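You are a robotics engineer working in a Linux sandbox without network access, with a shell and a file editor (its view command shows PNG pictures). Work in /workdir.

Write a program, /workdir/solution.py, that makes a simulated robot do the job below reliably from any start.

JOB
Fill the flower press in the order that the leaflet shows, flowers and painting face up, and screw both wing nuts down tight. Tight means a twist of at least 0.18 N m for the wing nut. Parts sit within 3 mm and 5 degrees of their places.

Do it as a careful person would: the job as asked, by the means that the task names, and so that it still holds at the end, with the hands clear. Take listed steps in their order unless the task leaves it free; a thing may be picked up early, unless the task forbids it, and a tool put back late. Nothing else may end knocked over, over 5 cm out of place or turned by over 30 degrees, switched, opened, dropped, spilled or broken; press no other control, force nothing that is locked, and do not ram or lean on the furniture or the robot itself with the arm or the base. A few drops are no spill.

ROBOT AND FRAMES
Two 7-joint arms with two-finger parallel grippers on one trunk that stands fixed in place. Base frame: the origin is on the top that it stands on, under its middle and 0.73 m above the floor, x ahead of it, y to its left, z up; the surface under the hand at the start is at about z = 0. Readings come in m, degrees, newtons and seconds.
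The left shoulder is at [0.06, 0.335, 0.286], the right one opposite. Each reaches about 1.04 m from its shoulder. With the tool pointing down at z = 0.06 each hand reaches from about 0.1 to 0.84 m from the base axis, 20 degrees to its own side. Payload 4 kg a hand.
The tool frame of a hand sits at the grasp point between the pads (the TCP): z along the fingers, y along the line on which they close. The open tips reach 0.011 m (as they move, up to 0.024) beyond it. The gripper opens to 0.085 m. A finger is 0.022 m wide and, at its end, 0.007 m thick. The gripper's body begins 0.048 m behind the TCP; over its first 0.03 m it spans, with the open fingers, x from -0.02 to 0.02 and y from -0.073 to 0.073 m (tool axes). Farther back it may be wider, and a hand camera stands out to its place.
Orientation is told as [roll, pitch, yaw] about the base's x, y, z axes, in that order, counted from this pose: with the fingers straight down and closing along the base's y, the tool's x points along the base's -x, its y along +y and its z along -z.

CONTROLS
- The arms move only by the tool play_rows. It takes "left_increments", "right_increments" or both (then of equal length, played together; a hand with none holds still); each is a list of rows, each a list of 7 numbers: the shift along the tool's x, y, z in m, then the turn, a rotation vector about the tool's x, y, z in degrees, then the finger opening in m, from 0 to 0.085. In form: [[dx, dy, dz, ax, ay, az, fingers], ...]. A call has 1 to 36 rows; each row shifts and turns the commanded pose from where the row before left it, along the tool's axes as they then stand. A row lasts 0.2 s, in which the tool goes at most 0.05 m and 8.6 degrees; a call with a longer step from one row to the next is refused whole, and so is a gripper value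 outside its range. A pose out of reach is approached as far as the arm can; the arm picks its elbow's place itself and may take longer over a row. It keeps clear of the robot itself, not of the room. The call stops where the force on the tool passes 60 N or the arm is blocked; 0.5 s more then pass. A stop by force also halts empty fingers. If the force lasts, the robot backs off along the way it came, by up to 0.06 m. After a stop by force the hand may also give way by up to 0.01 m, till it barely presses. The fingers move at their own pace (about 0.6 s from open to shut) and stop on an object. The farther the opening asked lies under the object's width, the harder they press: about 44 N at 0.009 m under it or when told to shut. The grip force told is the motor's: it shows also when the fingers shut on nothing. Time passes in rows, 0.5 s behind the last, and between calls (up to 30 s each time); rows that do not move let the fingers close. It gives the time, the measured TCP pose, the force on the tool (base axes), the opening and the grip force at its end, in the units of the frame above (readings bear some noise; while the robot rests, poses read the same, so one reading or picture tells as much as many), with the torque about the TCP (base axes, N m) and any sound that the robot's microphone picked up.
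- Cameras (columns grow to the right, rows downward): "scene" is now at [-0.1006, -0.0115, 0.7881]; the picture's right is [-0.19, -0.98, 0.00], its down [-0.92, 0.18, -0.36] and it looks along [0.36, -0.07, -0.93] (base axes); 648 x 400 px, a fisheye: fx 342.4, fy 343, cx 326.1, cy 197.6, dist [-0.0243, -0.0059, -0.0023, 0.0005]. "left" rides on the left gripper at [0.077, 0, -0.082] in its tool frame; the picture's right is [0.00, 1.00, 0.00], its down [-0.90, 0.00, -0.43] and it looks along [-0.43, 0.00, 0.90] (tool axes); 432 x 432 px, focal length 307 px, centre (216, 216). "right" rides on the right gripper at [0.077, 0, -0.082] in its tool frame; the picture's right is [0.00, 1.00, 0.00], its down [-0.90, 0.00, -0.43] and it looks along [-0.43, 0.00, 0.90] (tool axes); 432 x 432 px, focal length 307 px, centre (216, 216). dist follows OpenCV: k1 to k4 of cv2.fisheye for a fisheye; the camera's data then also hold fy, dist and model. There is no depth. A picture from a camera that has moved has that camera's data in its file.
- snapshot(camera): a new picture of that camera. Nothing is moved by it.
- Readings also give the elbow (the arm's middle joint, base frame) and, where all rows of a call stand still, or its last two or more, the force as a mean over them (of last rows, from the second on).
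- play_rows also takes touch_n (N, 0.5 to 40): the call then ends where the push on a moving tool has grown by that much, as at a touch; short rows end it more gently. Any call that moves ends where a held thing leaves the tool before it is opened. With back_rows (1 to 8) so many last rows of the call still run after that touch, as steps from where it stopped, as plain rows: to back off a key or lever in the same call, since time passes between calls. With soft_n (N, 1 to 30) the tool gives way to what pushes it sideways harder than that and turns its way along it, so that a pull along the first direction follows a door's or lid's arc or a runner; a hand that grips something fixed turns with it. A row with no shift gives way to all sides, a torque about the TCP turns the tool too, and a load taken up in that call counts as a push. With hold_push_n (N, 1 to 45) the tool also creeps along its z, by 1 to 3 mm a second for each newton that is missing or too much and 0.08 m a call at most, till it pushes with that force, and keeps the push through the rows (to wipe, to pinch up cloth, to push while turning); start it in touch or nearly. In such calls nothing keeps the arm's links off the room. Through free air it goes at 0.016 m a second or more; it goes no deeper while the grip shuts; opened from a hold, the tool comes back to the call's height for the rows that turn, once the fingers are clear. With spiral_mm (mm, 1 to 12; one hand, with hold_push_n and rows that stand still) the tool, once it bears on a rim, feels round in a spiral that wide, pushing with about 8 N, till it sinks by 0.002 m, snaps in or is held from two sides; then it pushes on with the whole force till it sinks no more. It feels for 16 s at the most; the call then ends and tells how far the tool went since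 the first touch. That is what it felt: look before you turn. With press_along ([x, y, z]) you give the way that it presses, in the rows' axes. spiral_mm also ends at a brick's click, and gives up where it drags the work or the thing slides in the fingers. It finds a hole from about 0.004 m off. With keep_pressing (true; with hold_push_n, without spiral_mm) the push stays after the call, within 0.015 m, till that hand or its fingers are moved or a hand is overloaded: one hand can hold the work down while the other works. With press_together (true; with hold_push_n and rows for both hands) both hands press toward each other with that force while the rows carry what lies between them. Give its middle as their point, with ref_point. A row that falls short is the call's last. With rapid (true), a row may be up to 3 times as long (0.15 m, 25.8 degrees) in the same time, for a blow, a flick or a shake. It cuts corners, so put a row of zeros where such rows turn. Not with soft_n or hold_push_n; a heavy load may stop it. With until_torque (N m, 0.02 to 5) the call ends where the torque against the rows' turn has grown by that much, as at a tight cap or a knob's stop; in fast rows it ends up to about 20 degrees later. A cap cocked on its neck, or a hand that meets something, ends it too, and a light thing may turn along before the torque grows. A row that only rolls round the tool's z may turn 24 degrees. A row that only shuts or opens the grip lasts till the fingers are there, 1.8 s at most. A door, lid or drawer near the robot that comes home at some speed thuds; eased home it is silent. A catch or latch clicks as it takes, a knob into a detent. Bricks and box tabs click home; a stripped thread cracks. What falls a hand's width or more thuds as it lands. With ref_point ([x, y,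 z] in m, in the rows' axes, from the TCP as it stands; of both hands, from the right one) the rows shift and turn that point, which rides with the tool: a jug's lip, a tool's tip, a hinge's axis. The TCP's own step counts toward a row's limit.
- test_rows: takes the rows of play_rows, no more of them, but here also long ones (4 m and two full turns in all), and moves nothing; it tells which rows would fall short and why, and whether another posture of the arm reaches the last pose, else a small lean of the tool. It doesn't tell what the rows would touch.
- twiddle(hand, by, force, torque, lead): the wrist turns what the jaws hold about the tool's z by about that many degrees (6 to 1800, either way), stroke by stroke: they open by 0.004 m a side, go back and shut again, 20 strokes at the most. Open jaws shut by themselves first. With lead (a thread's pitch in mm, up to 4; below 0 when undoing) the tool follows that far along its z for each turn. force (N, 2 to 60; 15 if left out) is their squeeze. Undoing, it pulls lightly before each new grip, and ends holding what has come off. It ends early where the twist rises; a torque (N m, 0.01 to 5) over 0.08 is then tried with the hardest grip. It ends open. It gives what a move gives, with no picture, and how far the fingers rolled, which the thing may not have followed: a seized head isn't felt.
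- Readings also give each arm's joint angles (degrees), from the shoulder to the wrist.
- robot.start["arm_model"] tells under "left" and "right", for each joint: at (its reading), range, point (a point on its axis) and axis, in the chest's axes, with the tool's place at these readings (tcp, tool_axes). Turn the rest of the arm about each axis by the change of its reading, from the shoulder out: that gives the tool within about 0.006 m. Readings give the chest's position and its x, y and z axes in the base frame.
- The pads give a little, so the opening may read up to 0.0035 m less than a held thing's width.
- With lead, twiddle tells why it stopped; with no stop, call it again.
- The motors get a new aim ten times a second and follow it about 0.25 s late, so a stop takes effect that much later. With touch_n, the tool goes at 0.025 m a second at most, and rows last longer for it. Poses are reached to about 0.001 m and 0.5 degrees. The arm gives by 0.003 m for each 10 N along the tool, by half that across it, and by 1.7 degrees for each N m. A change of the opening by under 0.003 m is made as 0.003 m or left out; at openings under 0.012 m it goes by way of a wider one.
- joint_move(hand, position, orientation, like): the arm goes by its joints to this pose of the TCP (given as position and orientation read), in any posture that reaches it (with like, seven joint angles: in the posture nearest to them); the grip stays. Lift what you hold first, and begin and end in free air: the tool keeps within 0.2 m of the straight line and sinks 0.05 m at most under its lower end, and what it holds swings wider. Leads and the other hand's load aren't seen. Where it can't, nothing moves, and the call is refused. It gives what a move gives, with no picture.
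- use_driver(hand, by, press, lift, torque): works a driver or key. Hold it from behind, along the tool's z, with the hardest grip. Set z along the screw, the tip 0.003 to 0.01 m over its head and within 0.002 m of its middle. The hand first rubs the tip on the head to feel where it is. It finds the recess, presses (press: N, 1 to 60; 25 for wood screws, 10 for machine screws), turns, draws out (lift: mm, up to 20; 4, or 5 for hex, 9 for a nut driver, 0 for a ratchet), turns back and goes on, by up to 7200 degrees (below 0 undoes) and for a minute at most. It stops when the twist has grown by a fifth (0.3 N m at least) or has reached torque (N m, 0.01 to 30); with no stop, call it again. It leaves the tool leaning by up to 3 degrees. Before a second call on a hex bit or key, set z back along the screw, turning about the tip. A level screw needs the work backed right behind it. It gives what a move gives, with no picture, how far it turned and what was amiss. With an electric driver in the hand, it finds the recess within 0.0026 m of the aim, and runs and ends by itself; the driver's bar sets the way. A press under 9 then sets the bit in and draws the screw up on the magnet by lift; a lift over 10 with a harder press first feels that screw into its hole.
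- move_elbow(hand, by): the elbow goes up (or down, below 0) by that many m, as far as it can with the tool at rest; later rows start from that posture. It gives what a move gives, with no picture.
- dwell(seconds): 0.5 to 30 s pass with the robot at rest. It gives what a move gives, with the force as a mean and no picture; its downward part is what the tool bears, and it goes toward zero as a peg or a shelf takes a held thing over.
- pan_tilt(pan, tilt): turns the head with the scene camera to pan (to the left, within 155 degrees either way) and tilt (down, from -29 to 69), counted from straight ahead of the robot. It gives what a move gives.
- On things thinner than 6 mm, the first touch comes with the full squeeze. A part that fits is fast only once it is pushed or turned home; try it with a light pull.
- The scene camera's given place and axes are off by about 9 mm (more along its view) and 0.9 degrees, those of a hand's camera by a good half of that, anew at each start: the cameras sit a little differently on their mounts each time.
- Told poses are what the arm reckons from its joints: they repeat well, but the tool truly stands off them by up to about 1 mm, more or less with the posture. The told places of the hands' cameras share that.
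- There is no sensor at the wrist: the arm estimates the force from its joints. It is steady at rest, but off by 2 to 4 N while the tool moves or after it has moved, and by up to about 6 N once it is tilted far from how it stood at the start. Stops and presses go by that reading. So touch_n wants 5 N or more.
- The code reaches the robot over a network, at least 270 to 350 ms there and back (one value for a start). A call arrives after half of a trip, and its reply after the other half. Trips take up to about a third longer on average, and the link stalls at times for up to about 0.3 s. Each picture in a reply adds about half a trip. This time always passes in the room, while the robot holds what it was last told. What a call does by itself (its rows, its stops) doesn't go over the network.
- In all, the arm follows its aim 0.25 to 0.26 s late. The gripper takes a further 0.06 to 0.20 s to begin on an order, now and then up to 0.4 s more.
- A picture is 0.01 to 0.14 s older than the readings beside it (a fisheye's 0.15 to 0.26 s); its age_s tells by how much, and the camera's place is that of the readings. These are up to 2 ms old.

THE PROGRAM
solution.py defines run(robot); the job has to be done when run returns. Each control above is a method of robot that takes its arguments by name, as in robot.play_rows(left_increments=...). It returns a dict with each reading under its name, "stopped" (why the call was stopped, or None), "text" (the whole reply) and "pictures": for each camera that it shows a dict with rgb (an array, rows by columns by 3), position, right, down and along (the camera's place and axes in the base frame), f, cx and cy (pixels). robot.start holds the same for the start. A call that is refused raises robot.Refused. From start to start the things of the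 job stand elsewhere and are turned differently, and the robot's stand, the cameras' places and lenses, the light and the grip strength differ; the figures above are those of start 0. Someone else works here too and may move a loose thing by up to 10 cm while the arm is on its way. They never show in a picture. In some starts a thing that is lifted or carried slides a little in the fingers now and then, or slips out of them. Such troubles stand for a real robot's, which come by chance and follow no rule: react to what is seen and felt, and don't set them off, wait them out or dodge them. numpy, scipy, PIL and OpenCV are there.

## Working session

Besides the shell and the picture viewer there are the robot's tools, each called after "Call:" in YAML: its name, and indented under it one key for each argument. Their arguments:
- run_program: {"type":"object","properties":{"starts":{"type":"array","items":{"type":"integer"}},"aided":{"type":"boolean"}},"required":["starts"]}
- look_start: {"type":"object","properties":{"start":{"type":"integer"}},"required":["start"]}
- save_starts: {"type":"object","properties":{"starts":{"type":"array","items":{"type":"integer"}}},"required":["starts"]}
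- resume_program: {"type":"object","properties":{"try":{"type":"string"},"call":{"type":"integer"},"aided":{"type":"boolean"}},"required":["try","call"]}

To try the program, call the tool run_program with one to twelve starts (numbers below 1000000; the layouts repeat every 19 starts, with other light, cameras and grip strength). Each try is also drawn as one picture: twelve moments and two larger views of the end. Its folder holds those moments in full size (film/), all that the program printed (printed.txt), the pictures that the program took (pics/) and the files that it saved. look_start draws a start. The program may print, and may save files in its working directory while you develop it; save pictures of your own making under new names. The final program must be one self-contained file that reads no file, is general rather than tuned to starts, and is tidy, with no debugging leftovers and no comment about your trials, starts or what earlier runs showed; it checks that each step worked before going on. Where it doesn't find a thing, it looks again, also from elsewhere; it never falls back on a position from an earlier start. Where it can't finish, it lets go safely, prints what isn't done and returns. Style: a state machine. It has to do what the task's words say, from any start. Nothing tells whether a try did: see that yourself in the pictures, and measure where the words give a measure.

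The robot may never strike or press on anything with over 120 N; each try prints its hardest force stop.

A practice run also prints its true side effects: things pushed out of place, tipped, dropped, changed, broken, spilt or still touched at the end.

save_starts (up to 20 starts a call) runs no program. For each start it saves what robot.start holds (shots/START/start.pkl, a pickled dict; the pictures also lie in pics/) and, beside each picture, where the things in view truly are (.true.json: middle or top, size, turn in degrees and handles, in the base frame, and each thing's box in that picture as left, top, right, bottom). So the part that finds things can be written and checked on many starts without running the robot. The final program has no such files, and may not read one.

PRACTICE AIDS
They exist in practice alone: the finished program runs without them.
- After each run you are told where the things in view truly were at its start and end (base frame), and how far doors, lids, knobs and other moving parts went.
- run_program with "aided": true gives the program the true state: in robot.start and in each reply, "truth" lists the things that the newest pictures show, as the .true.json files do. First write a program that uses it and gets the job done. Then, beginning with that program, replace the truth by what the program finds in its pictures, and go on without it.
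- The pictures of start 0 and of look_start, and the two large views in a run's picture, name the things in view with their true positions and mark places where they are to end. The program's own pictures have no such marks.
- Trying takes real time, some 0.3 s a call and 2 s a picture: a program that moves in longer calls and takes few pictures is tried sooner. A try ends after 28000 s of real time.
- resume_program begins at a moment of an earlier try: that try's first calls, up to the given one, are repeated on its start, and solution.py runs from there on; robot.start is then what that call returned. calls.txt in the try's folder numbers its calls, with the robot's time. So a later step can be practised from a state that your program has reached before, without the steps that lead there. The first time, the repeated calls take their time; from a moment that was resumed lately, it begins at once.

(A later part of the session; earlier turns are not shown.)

```bash
cd /workdir && cat src/d_arm.py src/e_plan.py
```

```text
# ---------------------------------------------------------------- the arms

SHOULDER = np.array([0.06, 0.335, 0.286])
MAST = np.array([-0.1, 0.0])
UPPER_ARM, WRIST_TO_TCP = 0.42, 0.3095
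NEAREST, FARTHEST = 0.257, 0.712    # of the wrist from the shoulder
LEAST_TWIST, MOST_TWIST = -32, 380
HAND_CORNERS = ((0.085, -0.03, -0.09), (0.085, 0.03, -0.09), (0, -0.045, -0.09), (0, 0.045, -0.09), (-0.04, 0, -0.09))
COLUMN_ROOM = 0.071                 # that those need from the axis of the column under a shoulder
USUAL_POSTURE = np.array([-45, 15, 0, 98, 0, 67, 140])
MOST_ROWS = 36
TOUCH = 6.0                         # N


class Trouble(Exception):
    """A step didn't work out; the state machine decides how to go on."""


class Lost(Trouble):
    """The part in work is neither in the fingers nor, it seems, in its place."""


class PressMoved(Trouble):
    def __init__(self):
        super().__init__("the press isn't where it was")


class Cramped(Trouble):
    """The hands have no room to work on the press where it stands."""


def nearest_turn(angle, other):
    """The angle, give or take full turns, that is nearest to the other."""
    return other + (angle - other + 180) % 360 - 180


def column_room(points):
    """How near these points come to the column under either shoulder."""
    points = np.atleast_2d(points)
    return np.hypot(points[:, 0] - SHOULDER[0], np.abs(points[:, 1]) - SHOULDER[1]).min()


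def tool_at(x, y, z, yaw, pitch=0.0, roll=0.0):
    return shift(x, y, z) @ turn(yaw, pitch, roll) @ TOOL_DOWN


class Arm:
    """One arm with its gripper and camera. It keeps track of the commanded pose, aim."""

    def __init__(self, robot, name):
        self.robot, self.name, self.side = robot, name, 1 if name == "left" else -1
        self.shoulder = SHOULDER * [1, self.side, 1]
        self.reply = robot.start
        self.aim = self.measured()
        self.opening = WIDE_OPEN
        self.holding = False
        self.mount = np.zeros(7)
        self.table = None
        self.view = None
        self.parked = False
        self.parking = self.twisted(0.33, 0.62 * self.side, 0.26, 40)

    def reading(self, name):
        return self.reply[f"{self.name}_{name}"]

    def measured(self):
        return tool_at(*self.reading("position"), *self.reading("orientation")[::-1])

    def look(self):
        """Takes a picture at rest. Its camera data tell the tool's pose best, so aim follows them."""
        picture = self.robot.snapshot(camera=self.name)["pictures"][self.name]
        self.view = View(picture, self.mount, self.reading("grip_width"), self.table)
        self.aim = self.view.tool
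        return self.view

    # -- reach

    def wrist(self, tool):
        return tool[:3, 3] - WRIST_TO_TCP * tool[:3, 2] - self.shoulder

    def bearing(self, tool):
        x, y, _ = self.wrist(tool)
        return np.degrees(np.arctan2(y, x))

    def twist(self, tool):
        """The tool's yaw against the arm's bearing, within the span of the last joint."""
        return (self.side * (heading(tool @ TOOL_DOWN) - self.bearing(tool)) + 48) % 360 - 48

    def twisted(self, x, y, z, twist, pitch=0.0):
        """The tool pose at this place that has about this twist."""
        bearing = self.bearing(tool_at(x, y, z, 0))
        return tool_at(x, y, z, bearing + self.side * twist, pitch)

    def strain(self, tool, twist=None):
        """0 for an easy pose, more towards the joints' limits or a shoulder's column, infinite beyond."""
        stretch = np.linalg.norm(self.wrist(tool))
        twist, most_twist = (self.twist(tool), 296) if twist is None else (twist, MOST_TWIST)
        room = column_room(apply(tool, HAND_CORNERS))
        if not (NEAREST < stretch < FARTHEST and LEAST_TWIST < twist < most_twist and room > COLUMN_ROOM
                and np.linalg.norm(self.wrist(tool) - UPPER_ARM * UP) > 0.35):
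            return np.inf
        return (max(0, NEAREST + 0.025 - stretch, stretch - FARTHEST + 0.06) / 0.025
                + max(0, 10 - twist, twist - most_twist + 21) / 25 + max(0, COLUMN_ROOM + 0.015 - room) / 0.012)

    def coordinates(self, tool, twist):
        roll, pitch, _ = Rotation.from_matrix((tool @ TOOL_DOWN)[:3, :3]).as_euler("xyz", degrees=True)
        return np.r_[tool[:3, 3], self.bearing(tool) + self.side * twist, pitch, roll]

    def kept_clear(self, tool):
        """The pose, shifted till the elbow needn't fold too far and the hand keeps off the columns."""
        wrist = self.wrist(tool)
        room = max(0, (NEAREST - 0.002) ** 2 - wrist[2] ** 2, 0.365 ** 2 - (wrist[2] - UPPER_ARM) ** 2)
        tool = shift(*unit(wrist[:2]) * max(0, np.sqrt(room) - np.linalg.norm(wrist[:2]))) @ tool
        away = unit(tool[:2, 3] - SHOULDER[:2] * [1, np.sign(tool[1, 3])])
        return shift(*away * max(0, COLUMN_ROOM + 0.008 - column_room(apply(tool, HAND_CORNERS)))) @ tool

    def path(self, goals, pace, start=None):
        """Tool poses through the goals, one for each row, pace m apart at most."""
        poses = [self.aim if start is None else start]
        twist = self.twist(poses[0])
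        if start is None:
            twist = nearest_turn(twist, 180 - self.reading("joint angles")[6])
        for goal in goals:
            first, near = self.coordinates(poses[-1], twist), nearest_turn(self.twist(goal), twist)
            twist = near if abs(near - twist) < 50 and LEAST_TWIST - 8 < near < MOST_TWIST else self.twist(goal)
            last = self.coordinates(goal, twist)
            change = last - first
            count = int(max(np.linalg.norm(change[:3]) / pace, np.abs(change[3:]).sum() / 8.2)) + 1
            way = [self.kept_clear(tool_at(*(first + change * i / count))) for i in range(1, count)]
            for tool in (*way, goal):
                before, step = poses[-1], step_between(poses[-1], tool)
                parts = int(np.linalg.norm(step[:3]) / (1.3 * pace)) + 1
                poses += [nudged(before, step * i / parts) for i in range(1, parts)] + [tool]
        return poses

    def rows(self, poses):
        steps = [step_between(start, end) for start, end in zip(poses, poses[1:])]
        return [[*step[:3].tolist(), *np.degrees(step[3:]).tolist(), self.opening] for step in steps]

    def reaches(self, goals):
        """Asks the robot whether the arm gets through these poses from where it is."""
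        for _ in range(2):
            poses = self.path(goals, 0.03)
            poses = poses[:-1:len(poses) // (MOST_ROWS - 1) + 1] + poses[-1:]
            text = self.robot.test_rows(**{f"{self.name}_increments": self.rows(poses)})["text"]
            if "robot's body" not in text or not self.raise_elbow():
                break
        return "fall short" not in text

    # -- moving

    def play(self, poses, **options):
        """Plays the rows through these poses. Gives why the arm stopped early, or None."""
        self.parked = False
        for first in range(0, len(poses) - 1, MOST_ROWS):
            part = poses[first:first + MOST_ROWS + 1]
            self.reply = self.robot.play_rows(**{f"{self.name}_increments": self.rows(part)}, **options)
            self.aim, stopped = part[-1], self.reply["stopped"]
            if stopped or not self.is_at(self.aim):
                self.aim = self.measured()
            if self.holding and not self.grips():
                self.holding = False
                raise Lost("the part has slipped out of the fingers")
            if stopped:
                return stopped
        return None

    def is_at(self, tool):
        off = step_between(tool, self.measured())
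        return np.linalg.norm(off[:3]) < 0.0025 and np.linalg.norm(off[3:]) < np.radians(1.3)

    def go(self, *goals, pace=0.035):
        """Moves through free air and comes to rest at the last goal."""
        for ahead in (goals, goals[-1:], goals[-1:]):
            stopped = self.play(self.path(ahead, pace) + [goals[-1]] * 2)
            if stopped:
                raise Trouble(stopped)
            if self.is_at(goals[-1]):
                return
            if "robot's body" in self.reply["text"]:
                self.raise_elbow()
        raise Trouble(f"the {self.name} arm doesn't reach its goal")

    def travel(self, goal, height):
        """Rises to this height, crosses over and sinks to the goal."""
        way = [at_height(self.aim, height)] if self.aim[2, 3] < height - 0.005 else []
        if goal[2, 3] < height - 0.005:
            way.append(at_height(goal, height))
        self.go(*way, goal)

    def rise(self, height):
        """Goes up into free air, as far as it can."""
        above = at_height(self.aim, max(self.aim[2, 3], height))
        self.play(self.path([self.kept_clear(above)], 0.035))

    def hop(self, goal):
        """Makes a correction too small for the arm to follow, by way of a little lift."""
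        self.play([self.aim, raised(goal, 0.005), raised(goal, 0.005), goal, goal, goal])

    def feel(self, goal, pace=0.005):
        """Moves slowly towards the goal; tells whether something was touched on the way."""
        return self.play(self.path([goal], pace) + [goal], touch_n=TOUCH) is not None

    def roll(self, angle, push):
        """Turns clockwise while it pushes down with this force; gives the torque against the turn."""
        count = int(np.ceil(abs(angle) / 20))
        rows = [[0, 0, 0, 0, 0, angle / count, self.opening] for _ in range(count)]
        rows += [[0, 0, 0, 0, 0, 0, self.opening]] * (2 if count else 4)
        self.reply = self.robot.play_rows(**{f"{self.name}_increments": rows}, hold_push_n=push)
        self.aim = self.measured()
        if self.reply["stopped"]:
            raise Trouble(self.reply["stopped"])
        return self.reading("moment")[2]

    def raise_elbow(self):
        """Raises an elbow that has swung aside, as it does when the hand rolls; tells whether it had."""
        swung = abs(self.reading("joint angles")[2]) > 20
        if swung:
            self.reply = self.robot.move_elbow(hand=self.name, by=0.1)
        return swung

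    def set_fingers(self, opening):
        self.holding = self.holding and opening <= self.opening
        self.opening = float(np.clip(opening, 0, WIDE_OPEN))
        self.play([self.aim] * 3)

    def firm_grip(self):
        """Shuts the fingers a little more if they hold something only lightly."""
        if self.reading("finger_force") < 12 and self.reading("grip_width") > self.opening + 0.001:
            self.set_fingers(self.opening - 0.004)

    def grips(self):
        return (self.reading("finger_force") > 4
                and self.reading("grip_width") > self.opening + 0.0007)

    def park(self):
        """Takes the hand out of the way and the arm back to its usual posture."""
        if self.parked:
            return
        self.rise(0.15)
        self.play(self.path([self.parking], 0.035))
        if (apart(self.aim, self.parking) > 0.02
                or np.abs(self.reading("joint angles") - USUAL_POSTURE).max() > 60):
            with suppress(self.robot.Refused):
                self.reply = self.robot.joint_move(hand=self.name, position=self.parking[:3, 3].tolist(),
                                                   orientation=[0, 0, heading(self.parking @ TOOL_DOWN)],
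                                                   like=USUAL_POSTURE.tolist())
                self.aim = self.measured()
        if apart(self.aim, self.parking) > 0.1:
            raise Trouble(f"the {self.name} arm can't get out of the way")
        self.parked = True



# ---------------------------------------------------------------- planning

CARRY_HEIGHT = 0.105        # of a carried part's underside
WING_OPENING, OVER_WINGS = 0.034, 0.013
BOLT_ROOM = 0.16            # that a hand needs between a bolt and a shoulder's column
EASY_AREA, EASY_HEADING = ((0.33, -0.15), (0.41, 0.15)), 130
STOP_HEIGHT = 0.038         # of the fingertips that keep the press from turning
PITCHES = (-24, -16, -8, 0, 8, 16, 22, 28)
LEANS = ((-20, 0), (-32, 0), (-20, -25), (-20, 25), (0, -35), (0, 35), (35, 0), (50, 0))    # pitch, roll
HAND_SWEEP = ((0.026, 0.0), (0.034, 0.02), (0.04, 0.04), (0.056, 0.06), (0.07, 0.078), (0.103, 0.092),
              (0.103, 0.12), (0.103, 0.15), (0.065, 0.19), (0.065, 0.24), (0.065, 0.3))     # radius, height


@dataclass
class Grip:
    arm: Arm
    hold: np.ndarray        # the tool's pose in the part's frame
    target: np.ndarray      # the part's place, in the frame of the press
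    cost: float

    @property
    def bolt(self):
        return self.target[0, 3]


@dataclass
class Turning:
    arm: Arm
    end: float              # the tool's yaw at the end of each stroke
    span: float             # how far it can roll back from there
    stroke: float = 0.0     # how far the wings stand from there
    way_out: tuple = ()     # the other hand's way back from its stand as a stop
    tight: bool = False


def easy_place(press):
    """The nearest frame of the press at which one hand can well hold it while the other turns a nut."""
    x, y = np.clip(press[:2, 3], *EASY_AREA)
    return shift(x, y, press[2, 3]) @ turn(heading(press) + (EASY_HEADING - heading(press) + 90) % 180 - 90)


def slides(press, wanted, room):
    """Ways over the bare table, as frames of the base, that end at or near the wanted frame; the best first."""
    outline = np.vstack([face_points(BASE.size), face_points((0.03, BASE.size[1] + 0.036))])
    direct = np.r_[(wanted - press)[:2, 3], nearest_turn(heading(wanted) - heading(press), 0)]
    steps, offered = np.linspace(-0.09, 0.09, 13), np.zeros((1, 3))
    offsets = itertools.product(steps, steps, range(-45, 46, 15))
    for offset in sorted(offsets, key=lambda offset: np.linalg.norm(np.divide(offset, (0.05, 0.05, 30)))):
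        move = direct + offset
        way = [shift(x, y) @ press @ turn(yaw) for x, y, yaw in np.linspace(0, move, 11)]
        if (not (np.abs(offered - move) < (0.02, 0.02, 14)).all(1).any()
                and all(room(apply(frame, outline)) > 0.008 for frame in way[::-1])):
            offered = np.vstack([offered, move])
            yield way


def over_nut(nut, yaw, clearance):
    """The upright tool pose with the shut fingertips this far above a nut's hub."""
    return tool_at(*nut[:2, 3], nut[2, 3] + clearance + tip_reach(0), yaw)


def sweeps(arm, nut, obstacles):
    """The ways for this arm to turn a nut, each with its cost and tool poses from a stroke's middle to both ends."""
    bearing = arm.bearing(over_nut(nut, 0, 0))
    for span, middle in itertools.product((195, 165, 135), range(75, 315, 10)):
        backs = span * np.array([0.5, 0.25, 0, 0.25, 0.5, 0.75, 1])
        end = bearing + arm.side * middle - span / 2
        tools = [over_nut(nut, end + back, 0.002) for back in backs]
        cost = max(arm.strain(tool, middle + arm.side * (back - span / 2)) + crowding(tool, WING_OPENING, obstacles)
                   for tool, back in zip(tools, backs))
        if np.isfinite(cost):
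            yield cost + abs(middle - 150) / 100 + (195 - span) / 15, Turning(arm, end, span), tools


def swept_by_hand(nut):
    """Points round the room that a hand takes up while it turns this nut."""
    return np.vstack([circle_edge(nut[:3, 3] + height * UP, radius, FACE_EDGE, "").point
                      for radius, height in HAND_SWEEP])


def stop_poses(arm, board, bolt, obstacles):
    """Leaning poses at which the shut fingers stand where the press would swing, with their costs."""
    far_end = board @ turn(0 if bolt > 0 else 180) @ shift(-0.07)
    press = apply(far_end, [[x, TOP.size[1] / 2, z] for x in np.arange(-0.012, 0.1, 0.004)
                            for z in np.arange(-0.018, 0.001, 0.002)])
    for yaw, lean in itertools.product(range(0, 360, 20), LEANS):
        tools = (tool_at(*apply(far_end, [0, aside, 0])[:2], STOP_HEIGHT, yaw, *lean) @ shift(z=-tip_reach(0))
                 for aside in np.arange(0.036, 0.056, 0.002))
        tool = next((tool for tool in tools if min(box.distance(press) for box in finger_boxes(tool, 0))), None)
        if tool is not None and np.isfinite(arm.strain(tool)):
            room = clearance(tool, 0, obstacles)
            if room > 0.008 and hand_boxes(tool, 0)[-2].corners()[:, 2].min() > STOP_HEIGHT:
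                yield arm.strain(tool) + 0.02 / room + 2 * tool[:2, 2] @ [0, arm.side], tool


def stops(arm, board, bolt, leaflet):
    """Ways for this arm to go and stand as a stop for the press, with their costs; the best first."""
    base = at_height(board, BASE.size[2])
    far_nut = circle_edge((-bolt, 0, BOLT_LENGTH + 0.008), NUT.size[1] / 2, FACE_EDGE, "").point
    obstacles = np.vstack([leaflet, swept_by_hand(base @ shift(bolt, 0, NUT_SEAT)), apply(base, far_nut)])
    for cost, tool in sorted(stop_poses(arm, board, bolt, obstacles), key=lambda option: option[0]):
        way = [raised(tool, 0.03) @ shift(z=-0.08), raised(tool, 0.03), tool]
        if all(clearance(each, 0, obstacles) > 0.005 for each in arm.path(way, 0.03, arm.parking)):
            yield cost, way


def holds_on(kind, part, tried):
    """Tool poses, in the part's frame, for taking the part across its width, with what each costs.

    The fingers reach as far down as there is room, so that the part stays in them if it slides.
    """
    width, thickness = kind.size[1:]
    fallen = has_fallen(kind, part)
    room = 0.0 if fallen else {TOP: -0.001, BASE: -0.009, NUT: 0.002}.get(kind, 0.0085)
    pitches = PITCHES if kind in (*SHEETS, TOP) else (32, 40) if fallen and kind is WASHER else PITCHES[3:]
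    alongs = (0, -0.025, 0.025, -0.045, 0.045) if kind is TOP or (kind in SHEETS and (fallen or tried)) else (0,)
    for along, yaw, pitch in itertools.product(alongs, range(0, 360, 30 if kind is WASHER else 180), pitches):
        corner = FINGER_HALF_WIDTH * np.sin(np.radians(abs(pitch)))
        # A washer sits near the pads' lower corners; only the very corners get beside one that lies flat.
        aside = 0.0 if kind is not WASHER else 0.0088 if fallen else min(0.0004 * pitch, 0.006)
        tips = turn(yaw) @ tool_at(along - aside, 0, corner - thickness - room, 0, pitch)
        yield (abs(pitch - (0 if fallen else 6)) / (30 if pitch > 0 and not fallen else 18) + 45 * abs(along),
               tips @ shift(z=-tip_reach(width)))


def tips_below(kind, hold):
    """How far the fingertips stand out below a part that is held like this."""
    corners = [[x, side * kind.size[1] / 2, tip_reach(kind.size[1])]
               for x in (-FINGER_HALF_WIDTH, FINGER_HALF_WIDTH) for side in (-1, 1)]
    return max(0.0, -kind.size[2] - apply(hold, corners)[:, 2].min())


def side_looks(grip, kind, placed, press, model):
    """Tool poses, one to either side of the press, at which the camera sees past the held part."""
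    arm, looks = grip.arm, []
    along = levelled(placed @ grip.hold @ TOOL_DOWN)[:3, :3]

    def merit(part):
        view = arm.view.moved_to(part @ grip.hold, kind.size[1])
        outline = model(apply(inverse(press), view.eye))
        seen = view.sees(apply(press, outline.point), [slab(part, kind.size, 0.003)], border=12)
        bolts = [seen[outline.label == label].mean() for label in ("bolt+", "bolt-") if label in outline.label]
        return min(bolts) + seen.mean() - 0.15 * arm.strain(view.tool) - 6 * part[2, 3]

    for side in (1, -1):
        parts = [at_height(shift(*along @ [back, side * aside, 0]) @ placed, height + kind.size[2])
                 for back in np.arange(-0.03, 0.08, 0.015) for aside in (0.07, 0.085, 0.1)
                 for height in (CARRY_HEIGHT, CARRY_HEIGHT + 0.025)]
        parts = [part for part in parts if np.isfinite(arm.strain(part @ grip.hold))
                 and column_room(apply(part, face_points(kind.size))) > COLUMN_ROOM]
        best = [part @ grip.hold for part in sorted(parts, key=merit, reverse=True)[:12:3]]
        looks += itertools.islice((tool for tool in best if arm.reaches([tool])), 1)
    return sorted(looks, key=lambda look: apart(look, arm.aim))


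def camera_over(tool, place):
    """The tool pose, shifted level till its camera stands over this x, y."""
    return shift(*(place[:2] - (tool @ CAMERA_IN_TOOL)[:2, 3])) @ tool


def over_part(arm, kind, part, hold):
    """The tool pose for a last look at a part before it is taken."""
    tool = part @ hold
    tool = at_height(tool, max(tool[2, 3] + (0.075 if kind in RINGS else 0.09), 0.115))
    return arm.kept_clear(camera_over(tool, part[:3, 3]) if kind in RINGS else tool)


def bolt_looks(arm, tool, tip):
    """Pairs of poses, turned like the tool, that show a bolt's tip from opposite sides, with their costs."""
    def cost(look):
        view = arm.view.moved_to(look, arm.opening)
        ring = Box(look, (-0.018, -0.017, -0.005), (0.018, 0.017, 0.03))
        return arm.strain(look) if view.sees(tip[None], [ring], border=25)[0] else np.inf

    for yaw, away in itertools.product(range(0, 180, 30), (0.055, 0.04)):
        aside = levelled(tool)[:3, :3] @ apply(turn(yaw), [0, away, 0])
        pair = [arm.kept_clear(camera_over(tool, tip + side * aside)) for side in (1, -1)]
        askew = np.linalg.norm(np.mean([(look @ CAMERA_IN_TOOL)[:2, 3] for look in pair], 0) - tip[:2])
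        yield (sum(map(cost, pair)) / 4 + 60 * askew - 20 * apart(*pair) + min(yaw, 180 - yaw) / 300,
               sorted(pair, key=lambda look: apart(look, arm.aim)))


def clearance(tool, opening, obstacles):
    return min(box.distance(obstacles) for box in hand_boxes(tool, opening))


def crowding(tool, opening, obstacles):
    """0 where the hand keeps well clear of these points, more the nearer it comes."""
    return 3 * max(0.0, 1 - clearance(tool, opening, obstacles) / 0.015)


def vantages(arm, place, distance):
    """Tool poses from which the camera looks down on this place, with what each costs."""
    for twist, pitch in itertools.product(range(0, 281, 20), (0, 12, 24)):
        tool = arm.twisted(*place[:2], 0, twist, pitch)
        camera = tool @ CAMERA_IN_TOOL
        eye = place - distance * camera[:3, :3] @ unit(np.array([0, -0.15, 1]))
        tool = shift(*(eye - camera[:3, 3])) @ tool
        turning = abs(arm.twist(tool) - arm.twist(arm.aim))
        yield arm.strain(tool) + turning / 300 + (24 - pitch) / 100, tool
```

```bash
cd /workdir && sed -n 1,400p src/f_job.py
```

```text
# ---------------------------------------------------------------- the job

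TRIES_PER_STEP, MOST_STATES = 7, 600
PUSH = 10                   # N, on a nut that is being turned
TIGHT, STILL_TIGHT = 0.32, 0.36     # N m; well over what is asked, as the reading is rough
ROUND_ABOUT = ((0, 0), (0, 0.1), (0, -0.1), (-0.1, 0), (0.1, 0))


class Job:
    """A state machine. Each state is a method that gives the next state, or None at the end."""

    def __init__(self, robot):
        self.robot = robot
        self.arms = (Arm(robot, "left"), Arm(robot, "right"))
        self.leaflet = None
        self.places = {}        # kind: where parts of it were last seen
        self.press = None       # the base's frame; the pictures' heads point along its x
        self.layers = []        # what lies on the base
        self.bare = {WASHER: list(BOLTS), NUT: list(BOLTS)}     # the bolts that still lack one
        self.steps = []         # the parts still to be put on
        self.part = None        # the frame of the part in work, where it was found
        self.origin = None      # and where it lay at first
        self.lost_at = None     # where it may have fallen
        self.grip = None
        self.home = None        # where the press stood when it had been filled
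        self.slide = None       # the frames that it is to be slid through
        self.failed_takes = []  # tool poses from which it couldn't be taken
        self.on_bolt = None     # the frame of the nut that is being screwed down, in that of the press
        self.turning, self.idle_torques = None, [0.08]
        self.trouble, self.troubles = None, 0

    def run(self):
        state = self.read_leaflet
        for _ in range(MOST_STATES):
            try:
                state = state()
            except Exception as trouble:
                print(f"{state.__name__}: {trouble}")
                self.trouble, self.troubles = trouble, self.troubles + 1
                state = self.recover
            if state is None or self.troubles >= TRIES_PER_STEP + 3:
                break
        if self.steps or not self.layers:
            print("Not done:", ", ".join(kind.name for kind in self.steps) or "the whole job")
        else:
            print("The press is filled and both wing nuts are tight.")

    @property
    def kind(self):
        return self.steps[0]

    @property
    def stack(self):
        return sum(kind.size[2] for kind in self.layers)

    # -- looking for things

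    def blinds(self):
        return [Box(self.leaflet, (-0.01, -0.22, -0.2), (0.31, 0.22, 0.004))]

    def leaflet_points(self):
        points = grid(np.arange(0, 0.3, 0.015), np.arange(-0.21, 0.211, 0.015))
        return apply(self.leaflet, points).reshape(-1, 3)

    def obstacles(self):
        """Points on the leaflet and on the press."""
        if self.press is None:
            return self.leaflet_points()
        bolts = [[x, 0, z] for x in BOLTS for z in np.linspace(0, BOLT_LENGTH, 11)]
        layers = [face_points(TOP.size, z) for z in np.arange(self.stack - 0.003, -0.012, -0.01)]
        return np.vstack([self.leaflet_points(), apply(self.press, np.vstack([bolts, *layers]))])

    def other(self, arm):
        return self.arms[arm is self.arms[0]]

    def use(self, arm):
        """Makes room for this arm."""
        self.other(arm).park()
        return arm

    def overview(self, pan=0, tilt=54):
        for arm in self.arms:
            arm.park()
        self.robot.pan_tilt(pan=pan, tilt=tilt)
        return View(self.robot.snapshot(camera="scene")["pictures"]["scene"])

    def look_at(self, place, distance=0.26):
        """Has whichever free arm gets there more easily look at this point. Gives that arm, or None."""
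        obstacles = self.obstacles()
        options = sorted(((cost + 0.5 * arm.parked + np.linalg.norm(place - arm.shoulder), arm, tool)
                          for arm in self.arms for cost, tool in vantages(arm, place, distance)
                          if np.isfinite(cost) and not arm.holding), key=lambda option: option[0])
        for _, arm, tool in options:
            if not crowding(tool, WIDE_OPEN, obstacles) and self.use(arm).reaches([tool]):
                arm.opening = WIDE_OPEN
                arm.travel(tool, 0.12)
                arm.look()
                return arm
        return None

    def second_look(self, arm, place):
        """A view of the same point from a little way aside, or None."""
        for yaw, away in itertools.product((90, 270, 180, 0), (0.07, 0.04)):
            tool = shift(*levelled(arm.aim)[:3, :3] @ apply(turn(yaw), [away, 0, 0])) @ arm.aim
            if (np.isfinite(arm.strain(tool)) and not crowding(tool, arm.opening, self.obstacles())
                    and arm.view.moved_to(tool, arm.opening).sees(place[None], border=50)[0] and arm.reaches([tool])):
                arm.go(tool)
                return arm.look()
        return None

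    def loose_part(self, arm, kind, place, floors):
        """The frame of the part of this kind that the arm's camera shows nearest to this place, or None."""
        view = arm.view
        frames = sorted((fit.frame for fit in spot_parts(view, kind, self.blinds(), floors)),
                        key=lambda frame: np.linalg.norm(frame[:2, 3] - place[:2]))
        if not floors:
            self.remember(kind, frames, place)
        for frame in frames:
            if floors and (aside := self.second_look(arm, frame[:3, 3])):
                fit = triangulate([view, aside], kind, frame, self.blinds())
                frame = fit and fit.frame
            if frame is not None and kind.mark:
                frame = head_first(view, frame, kind)
            if frame is not None and not self.is_fixed(kind, frame):
                return frame
        return None

    def is_fixed(self, kind, frame):
        """Whether what was seen is just a picture on the leaflet, or on the press already."""
        if self.blinds()[0].distance(frame[None, :3, 3]) < 0.01:
            return True
        if kind in RINGS:
            return any(apart(frame, self.press @ shift(x)) < 0.006 for x in BOLTS if x not in self.bare[kind])
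        return kind is not BASE and self.press is not None and self.lost_at is None and apart(frame, self.press) < 0.03

    def remember(self, kind, frames, looked_at):
        """Notes where parts of a kind were seen; those noted far from here stay."""
        near = [*frames, shift(*looked_at)]
        self.places[kind] = frames + [old for old in self.places.get(kind, [])
                                      if all(apart(old, frame) > 0.05 for frame in near)]

    def search_places(self, kind):
        """Where to look, and on what floors: where it fell or was, where the head sees it, everywhere."""
        if self.lost_at is not None:
            yield from ((self.lost_at + [x, y, 0], ALL_FLOORS) for x, y in ROUND_ABOUT)
        yield from ((frame[:3, 3], None) for frame in list(self.places.get(kind, [])))
        landmark = BLOCK if kind in RINGS else kind
        yield from ((frame[:3, 3], None) for frame in likely_places(self.overview(), landmark, self.blinds()))
        for index, y in enumerate(np.linspace(0.68, -0.58, 8)):
            yield from ((np.array([x, y, 0.01]), ALL_FLOORS) for x in (0.12, 0.28, 0.44)[::(-1) ** index])

    def find(self, kind):
        """The frame of a loose part of this kind, measured by a hand's camera."""
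        for place, floors in self.search_places(kind):
            arm = self.look_at(place)
            frame = arm and self.loose_part(arm, kind, place, floors)
            if frame is not None:
                return frame
        raise Trouble(f"the {kind.name} isn't found")

    # -- getting ready

    def read_leaflet(self):
        for pan, tilt in ((0, 54), (0, 44), (15, 50), (-15, 50)):
            view = self.overview(pan, tilt)
            self.leaflet = find_leaflet(view)
            layers = None if self.leaflet is None else read_order(view, self.leaflet)
            if layers:
                self.steps = [*layers, WASHER, WASHER, NUT, NUT]
                self.places = {kind: likely_places(view, kind, self.blinds())
                               for kind in (*SHEETS, TOP, BASE, BLOCK)}
                self.places[WASHER], self.places[NUT] = self.places[BLOCK][:2], self.places[BLOCK][:2]
                return self.calibrate_cameras
        raise Trouble("the leaflet can't be read")

    def calibrate_cameras(self):
        """Each hand looks at the sheets on its side from all round, which shows how its camera sits."""
        for arm in self.arms:
            if arm.table is not None:
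                continue
            sheets = [frame[:3, 3] for kind in SHEETS for frame in self.places[kind][:4 if kind is PAD else 1]]
            if not sheets:
                self.steps = []
                raise Trouble("no sheets are seen")
            outer = max(sheets, key=lambda place: arm.side * place[1])
            own = [place for place in sheets if np.linalg.norm(place - outer) < (0.2, 0.3, 0.12)[self.troubles % 3]]
            away = np.mean(own, 0)[:2] - arm.shoulder[:2]
            middle = arm.shoulder[:2] + unit(away) * np.clip(np.linalg.norm(away), 0.23, 0.55)
            views = []
            for aside, height, twist, pitch in ((0.06, 0.18, 15, 0), (-0.06, 0.18, 85, 0), (0.06, 0.18, 155, 0),
                                                (-0.06, 0.18, 225, 0), (0.06, 0.15, 120, 0), (-0.06, 0.12, 15, 20)):
                tool = arm.twisted(middle[0], middle[1] + arm.side * aside, height, twist, pitch)
                self.use(arm).go(arm.kept_clear(tool))
                views.append(arm.look())
            result = calibrate(views, self.blinds())
            if result is None:
                raise Trouble(f"the {arm.name} camera's views don't agree")
            arm.mount, found = result
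            arm.table = np.median([view.table for view in views], 0)
            for kind in {kind for kind, _ in found}:
                frames = [frame for other, frame in found if other is kind]
                if kind.mark:
                    ways = [head_first(view, frames[0], kind) for view in views]
                    frames = [way for way in ways if way is not None][:1] or frames
                self.remember(kind, frames, frames[0][:3, 3])
        return self.find_press

    def find_press(self):
        """Finds the base, and settles which way the pictures' heads are to point on it."""
        self.places[TOP] = [self.find(TOP)]
        self.press = self.find(BASE)

        def effort(yaw):
            return sum(min([grip.cost for grip in self.grips(kind, self.places[kind][0], [turn(yaw)])] + [20])
                       for kind in (*BLOTTERS, TOP) if self.places[kind])
        self.press = self.press @ turn(min((0, 180), key=effort))
        return self.next_step

    # -- choosing a grip

    def grips(self, kind, part, targets):
        """The ways to take this part to one of these targets that the arms can reach, the best first."""
        obstacles, found = self.obstacles(), []
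        for arm, (cost, hold) in itertools.product(self.arms, list(holds_on(kind, part, self.failed_takes))):
            cost += arm.strain(part @ hold) + 2 * sum(
                apart(failed, part @ hold) < 0.012 and abs(failed[:3, 1] @ (part @ hold)[:3, 1]) > 0.9
                for failed in self.failed_takes)
            if np.isfinite(cost):
                above, opening = over_part(arm, kind, part, hold), kind.size[1] + 0.014
                cost += (min(arm.strain(above), 3) / 2 + crowding(above, WIDE_OPEN, obstacles)
                         + crowding(part @ hold, opening, obstacles) + apart(part, pose(position=arm.shoulder)))
            if np.isfinite(cost) and clearance(part @ hold, opening, obstacles):
                for target in targets:
                    placing = self.placed(kind, target) @ hold
                    found.append(Grip(arm, hold, target, cost + apart(part, placing)
                                      + arm.strain(placing) + arm.strain(raised(placing, 0.07))))
        return sorted((grip for grip in found if np.isfinite(grip.cost)), key=lambda grip: grip.cost)

    def placed(self, kind=None, target=None):
        """The frame that a part, by default the one in work, is to have on the press."""
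        kind, target = kind or self.kind, self.grip.target if target is None else target
        under = self.stack + (WASHER.size[2] if kind is NUT else 0)
        return raised(levelled(self.press) @ target, under + kind.size[2])

    def next_step(self):
        self.origin, self.lost_at, self.failed_takes, self.trouble, self.troubles = None, None, [], None, 0
        return self.check_room

    def find_part(self):
        self.part = self.find(self.kind)
        if self.lost_at is not None and self.kind in RINGS and apart(self.part, self.placed()) < 0.004:
            return self.note_placed if self.kind is WASHER else self.note_seated
        if self.origin is None:
            self.origin = self.part
        return self.plan

    def targets(self):
        """Sets of places on the press that would do for the part in work, in the order of choice."""
        if self.kind in RINGS:
            bolts = sorted(self.bare[self.kind], key=lambda x: column_room(apply(self.press, [x, 0, 0])))
            return [[shift(x) @ turn(yaw) for yaw in range(0, 360, 30)] for x in bolts]
        return [[turn(0)], [turn(180)]] if self.kind.mark else [[turn(0), turn(180)]]

    def plan(self):
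        for targets in self.targets():
            for self.grip in self.grips(self.kind, self.part, targets)[:20]:
                taking, placing = self.part @ self.grip.hold, self.placed() @ self.grip.hold
                above = over_part(self.grip.arm, self.kind, self.part, self.grip.hold)
                if self.use(self.grip.arm).reaches([above, raised(taking, 0.07), taking, raised(taking, 0.09),
                                                    raised(placing, 0.09), placing]):
                    return self.approach
        raise Trouble(f"no arm can take the {self.kind.name} to the press")

    # -- picking up

    def approach(self):
        arm, kind = self.grip.arm, self.kind
        arm.opening = kind.size[1] + 0.014
        self.failed_takes.append(self.part @ self.grip.hold)
        arm.travel(over_part(arm, kind, self.part, self.grip.hold), 0.12)
        fit = measure_part([arm.look()], kind, self.part, self.blinds(), expected=True)
        if fit is None or apart(fit.frame, self.part) > 0.008:
            self.failed_takes.pop()
            raise Trouble(f"the {kind.name} isn't where it was")
        if has_fallen(kind, self.part) and (aside := self.second_look(arm, fit.frame[:3, 3])):
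            fit = measure_part([fit.matches[0].view, aside], kind, self.part, self.blinds()) or fit
        self.part = same_way(fit.frame, self.part)
        return self.take

    def take(self):
        arm, kind = self.grip.arm, self.kind
        width, from_above, fallen = kind.size[1], arm.view, has_fallen(kind, self.part)
        above = lambda height: self.part @ shift(z=height) @ self.grip.hold
        arm.go(at_height(above(0.02), arm.aim[2, 3]), above(0.02))
        # The fingertips reach farther as they shut. Beside a fallen part they first feel for the floor.
        growth = tip_reach(width) - tip_reach(arm.opening)
        if arm.feel(above(-growth - 0.002), pace=0.002) if fallen else arm.feel(above(0)):
            short = (arm.aim - above(0))[:3, 3] @ self.part[:3, 2] + growth
            if short > (kind.size[2] + tips_below(kind, self.grip.hold) - 0.001 if kind in SHEETS else 0.002):
                raise Trouble(f"a finger has met something beside the {kind.name}")
            arm.hop(above(short + 0.0002))
        pressed = fallen and kind is WASHER
        if pressed:
            # Unless the fingertips bear on the floor, they ride up onto it.
            arm.play([arm.aim] + [above(-0.0035)] * 3)
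        if kind in RINGS:
            # A second view tells how deep the ring will sit in the fingers.
            fit = fit_outline([from_above, arm.look()], part_model(kind), self.part,
                              play(0.002, 0.002, 0.3, 0.3), (5, 3, 2, 2))
            if not shows_held(kind, fit):
                raise Trouble(f"the {kind.name} isn't between the fingers")
            self.part = fit.frame
        self.grip.hold = inverse(self.part) @ raised(arm.aim, growth * pressed)
        arm.set_fingers(width - 0.004)
        arm.firm_grip()
        if not (arm.grips() and -0.0045 < arm.reading("grip_width") - width < 0.003):
            raise Trouble(f"the fingers have missed the {kind.name}")
        arm.holding, self.failed_takes = True, []
        self.remember(kind, [], self.part[:3, 3])
        arm.go(raised(arm.aim, 0.008), pace=0.008)
        arm.firm_grip()
        return self.carry_ring if kind in RINGS else self.carry

    # -- putting on

    def measure_hold(self, view):
        """Measures how the part sits in the fingers; gives its frame."""
        guess = view.tool @ inverse(self.grip.hold)
        attempts = ((play(0.004, 0.003, 5, 2), (7, 4, 2.5, 2)), (play(0.015, 0.01, 15, 4), (30, 20, 12, 7, 4, 2.5, 2)))
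        if self.kind in RINGS:
            attempts = ((play(0.002, 0.0003, 1, 0.3), (5, 3, 2, 2)), (play(0.005, 0.002, 10, 0.3), (14, 9, 5, 3, 2)))
        for slack, reaches in attempts:
            fit = fit_outline([view], part_model(self.kind), guess, slack, reaches)
            if shows_held(self.kind, fit):
                self.grip.hold = inverse(fit.frame) @ view.tool
                return fit.frame
        raise Trouble(f"the {self.kind.name} can't be made out in the fingers")

    def measure_press(self, views):
        """Measures the base anew; tells whether it was found near where it stood."""
        guess = at_height(levelled(self.press), BASE.size[2])
        model = press_model(self.stack, self.bare[NUT])
        attempts = ((play(0.002, 0.001, 0.1, 1), (4, 2.5, 2, 2)), (play(0.005, 0.002, 0.25, 3), (9, 6, 3.5, 2.5, 2)))
        fits = [max((fit_outline([view], model, guess, *attempt) for attempt in attempts),
                    key=lambda fit: fit.support()[1]) for view in views]
        frames = [fit.frame for fit in fits if shows_press(fit)]
        if frames:
            self.press = nudged(frames[0], step_between(frames[0], frames[-1]) / 2)
        return bool(frames)

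    def carry(self):
        """Brings the part beside the press, where one picture shows both, on either side."""
        arm, views = self.grip.arm, []
        for tool in side_looks(self.grip, self.kind, self.placed(), self.press,
                               press_model(self.stack, self.bare[NUT])):
            arm.travel(tool, tool[2, 3])
            views.append(arm.look())
            arm.view.blinds.append(slab(self.measure_hold(arm.view), self.kind.size, 0.002))
        if not self.measure_press(views):
            raise PressMoved()
        return self.line_up

    def ring_way(self):
        """Settles how a held washer or nut is turned on its bolt; gives two poses for looking at the bolt."""
        arm, x, options = self.grip.arm, self.grip.bolt, []
        for yaw in range(0, 360, 30):
            target = shift(x) @ turn(yaw)
            placing = self.placed(target=target) @ self.grip.hold
            effort = arm.strain(placing) + abs(arm.twist(placing) - arm.twist(arm.aim)) / 500
            carried = at_height(self.placed(target=target), CARRY_HEIGHT) @ self.grip.hold
            options += [(effort + cost, target, [*looks, raised(placing, 0.03), placing])
                        for cost, looks in bolt_looks(arm, carried, apply(self.press, [x, 0, BOLT_LENGTH]))
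                        if np.isfinite(effort + cost)]
        for _, self.grip.target, way in sorted(options, key=lambda option: option[0])[:40:2]:
            if arm.reaches(way):
                return way[:2]
        raise Trouble("the bolt can't be looked at")

    def carry_ring(self):
        """Brings a washer or nut to the press and measures its bolt's tip from two sides."""
        arm, x = self.grip.arm, self.grip.bolt
        views = []
        for look in self.ring_way():
            arm.travel(look, look[2, 3])
            views.append(arm.look())
            with suppress(Trouble):
                self.measure_hold(arm.view)
            arm.view.blinds.append(slab(arm.aim @ inverse(self.grip.hold), self.kind.size, 0.002))
        board = measure_board(views, [raised(self.press, self.stack)])
        foot = None if board is None else measure_bolt(views, board @ shift(x, 0, -self.stack), self.stack)
        if foot is None:
            raise PressMoved()
        self.press = foot @ shift(-x)
        return self.line_up

    def miss(self, held, wanted):
        """How far the held part's holes are off their places, seen from above."""
        holes = [[x, 0, -self.kind.size[2]] for x in ((0,) if self.kind in RINGS else BOLTS)]
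```

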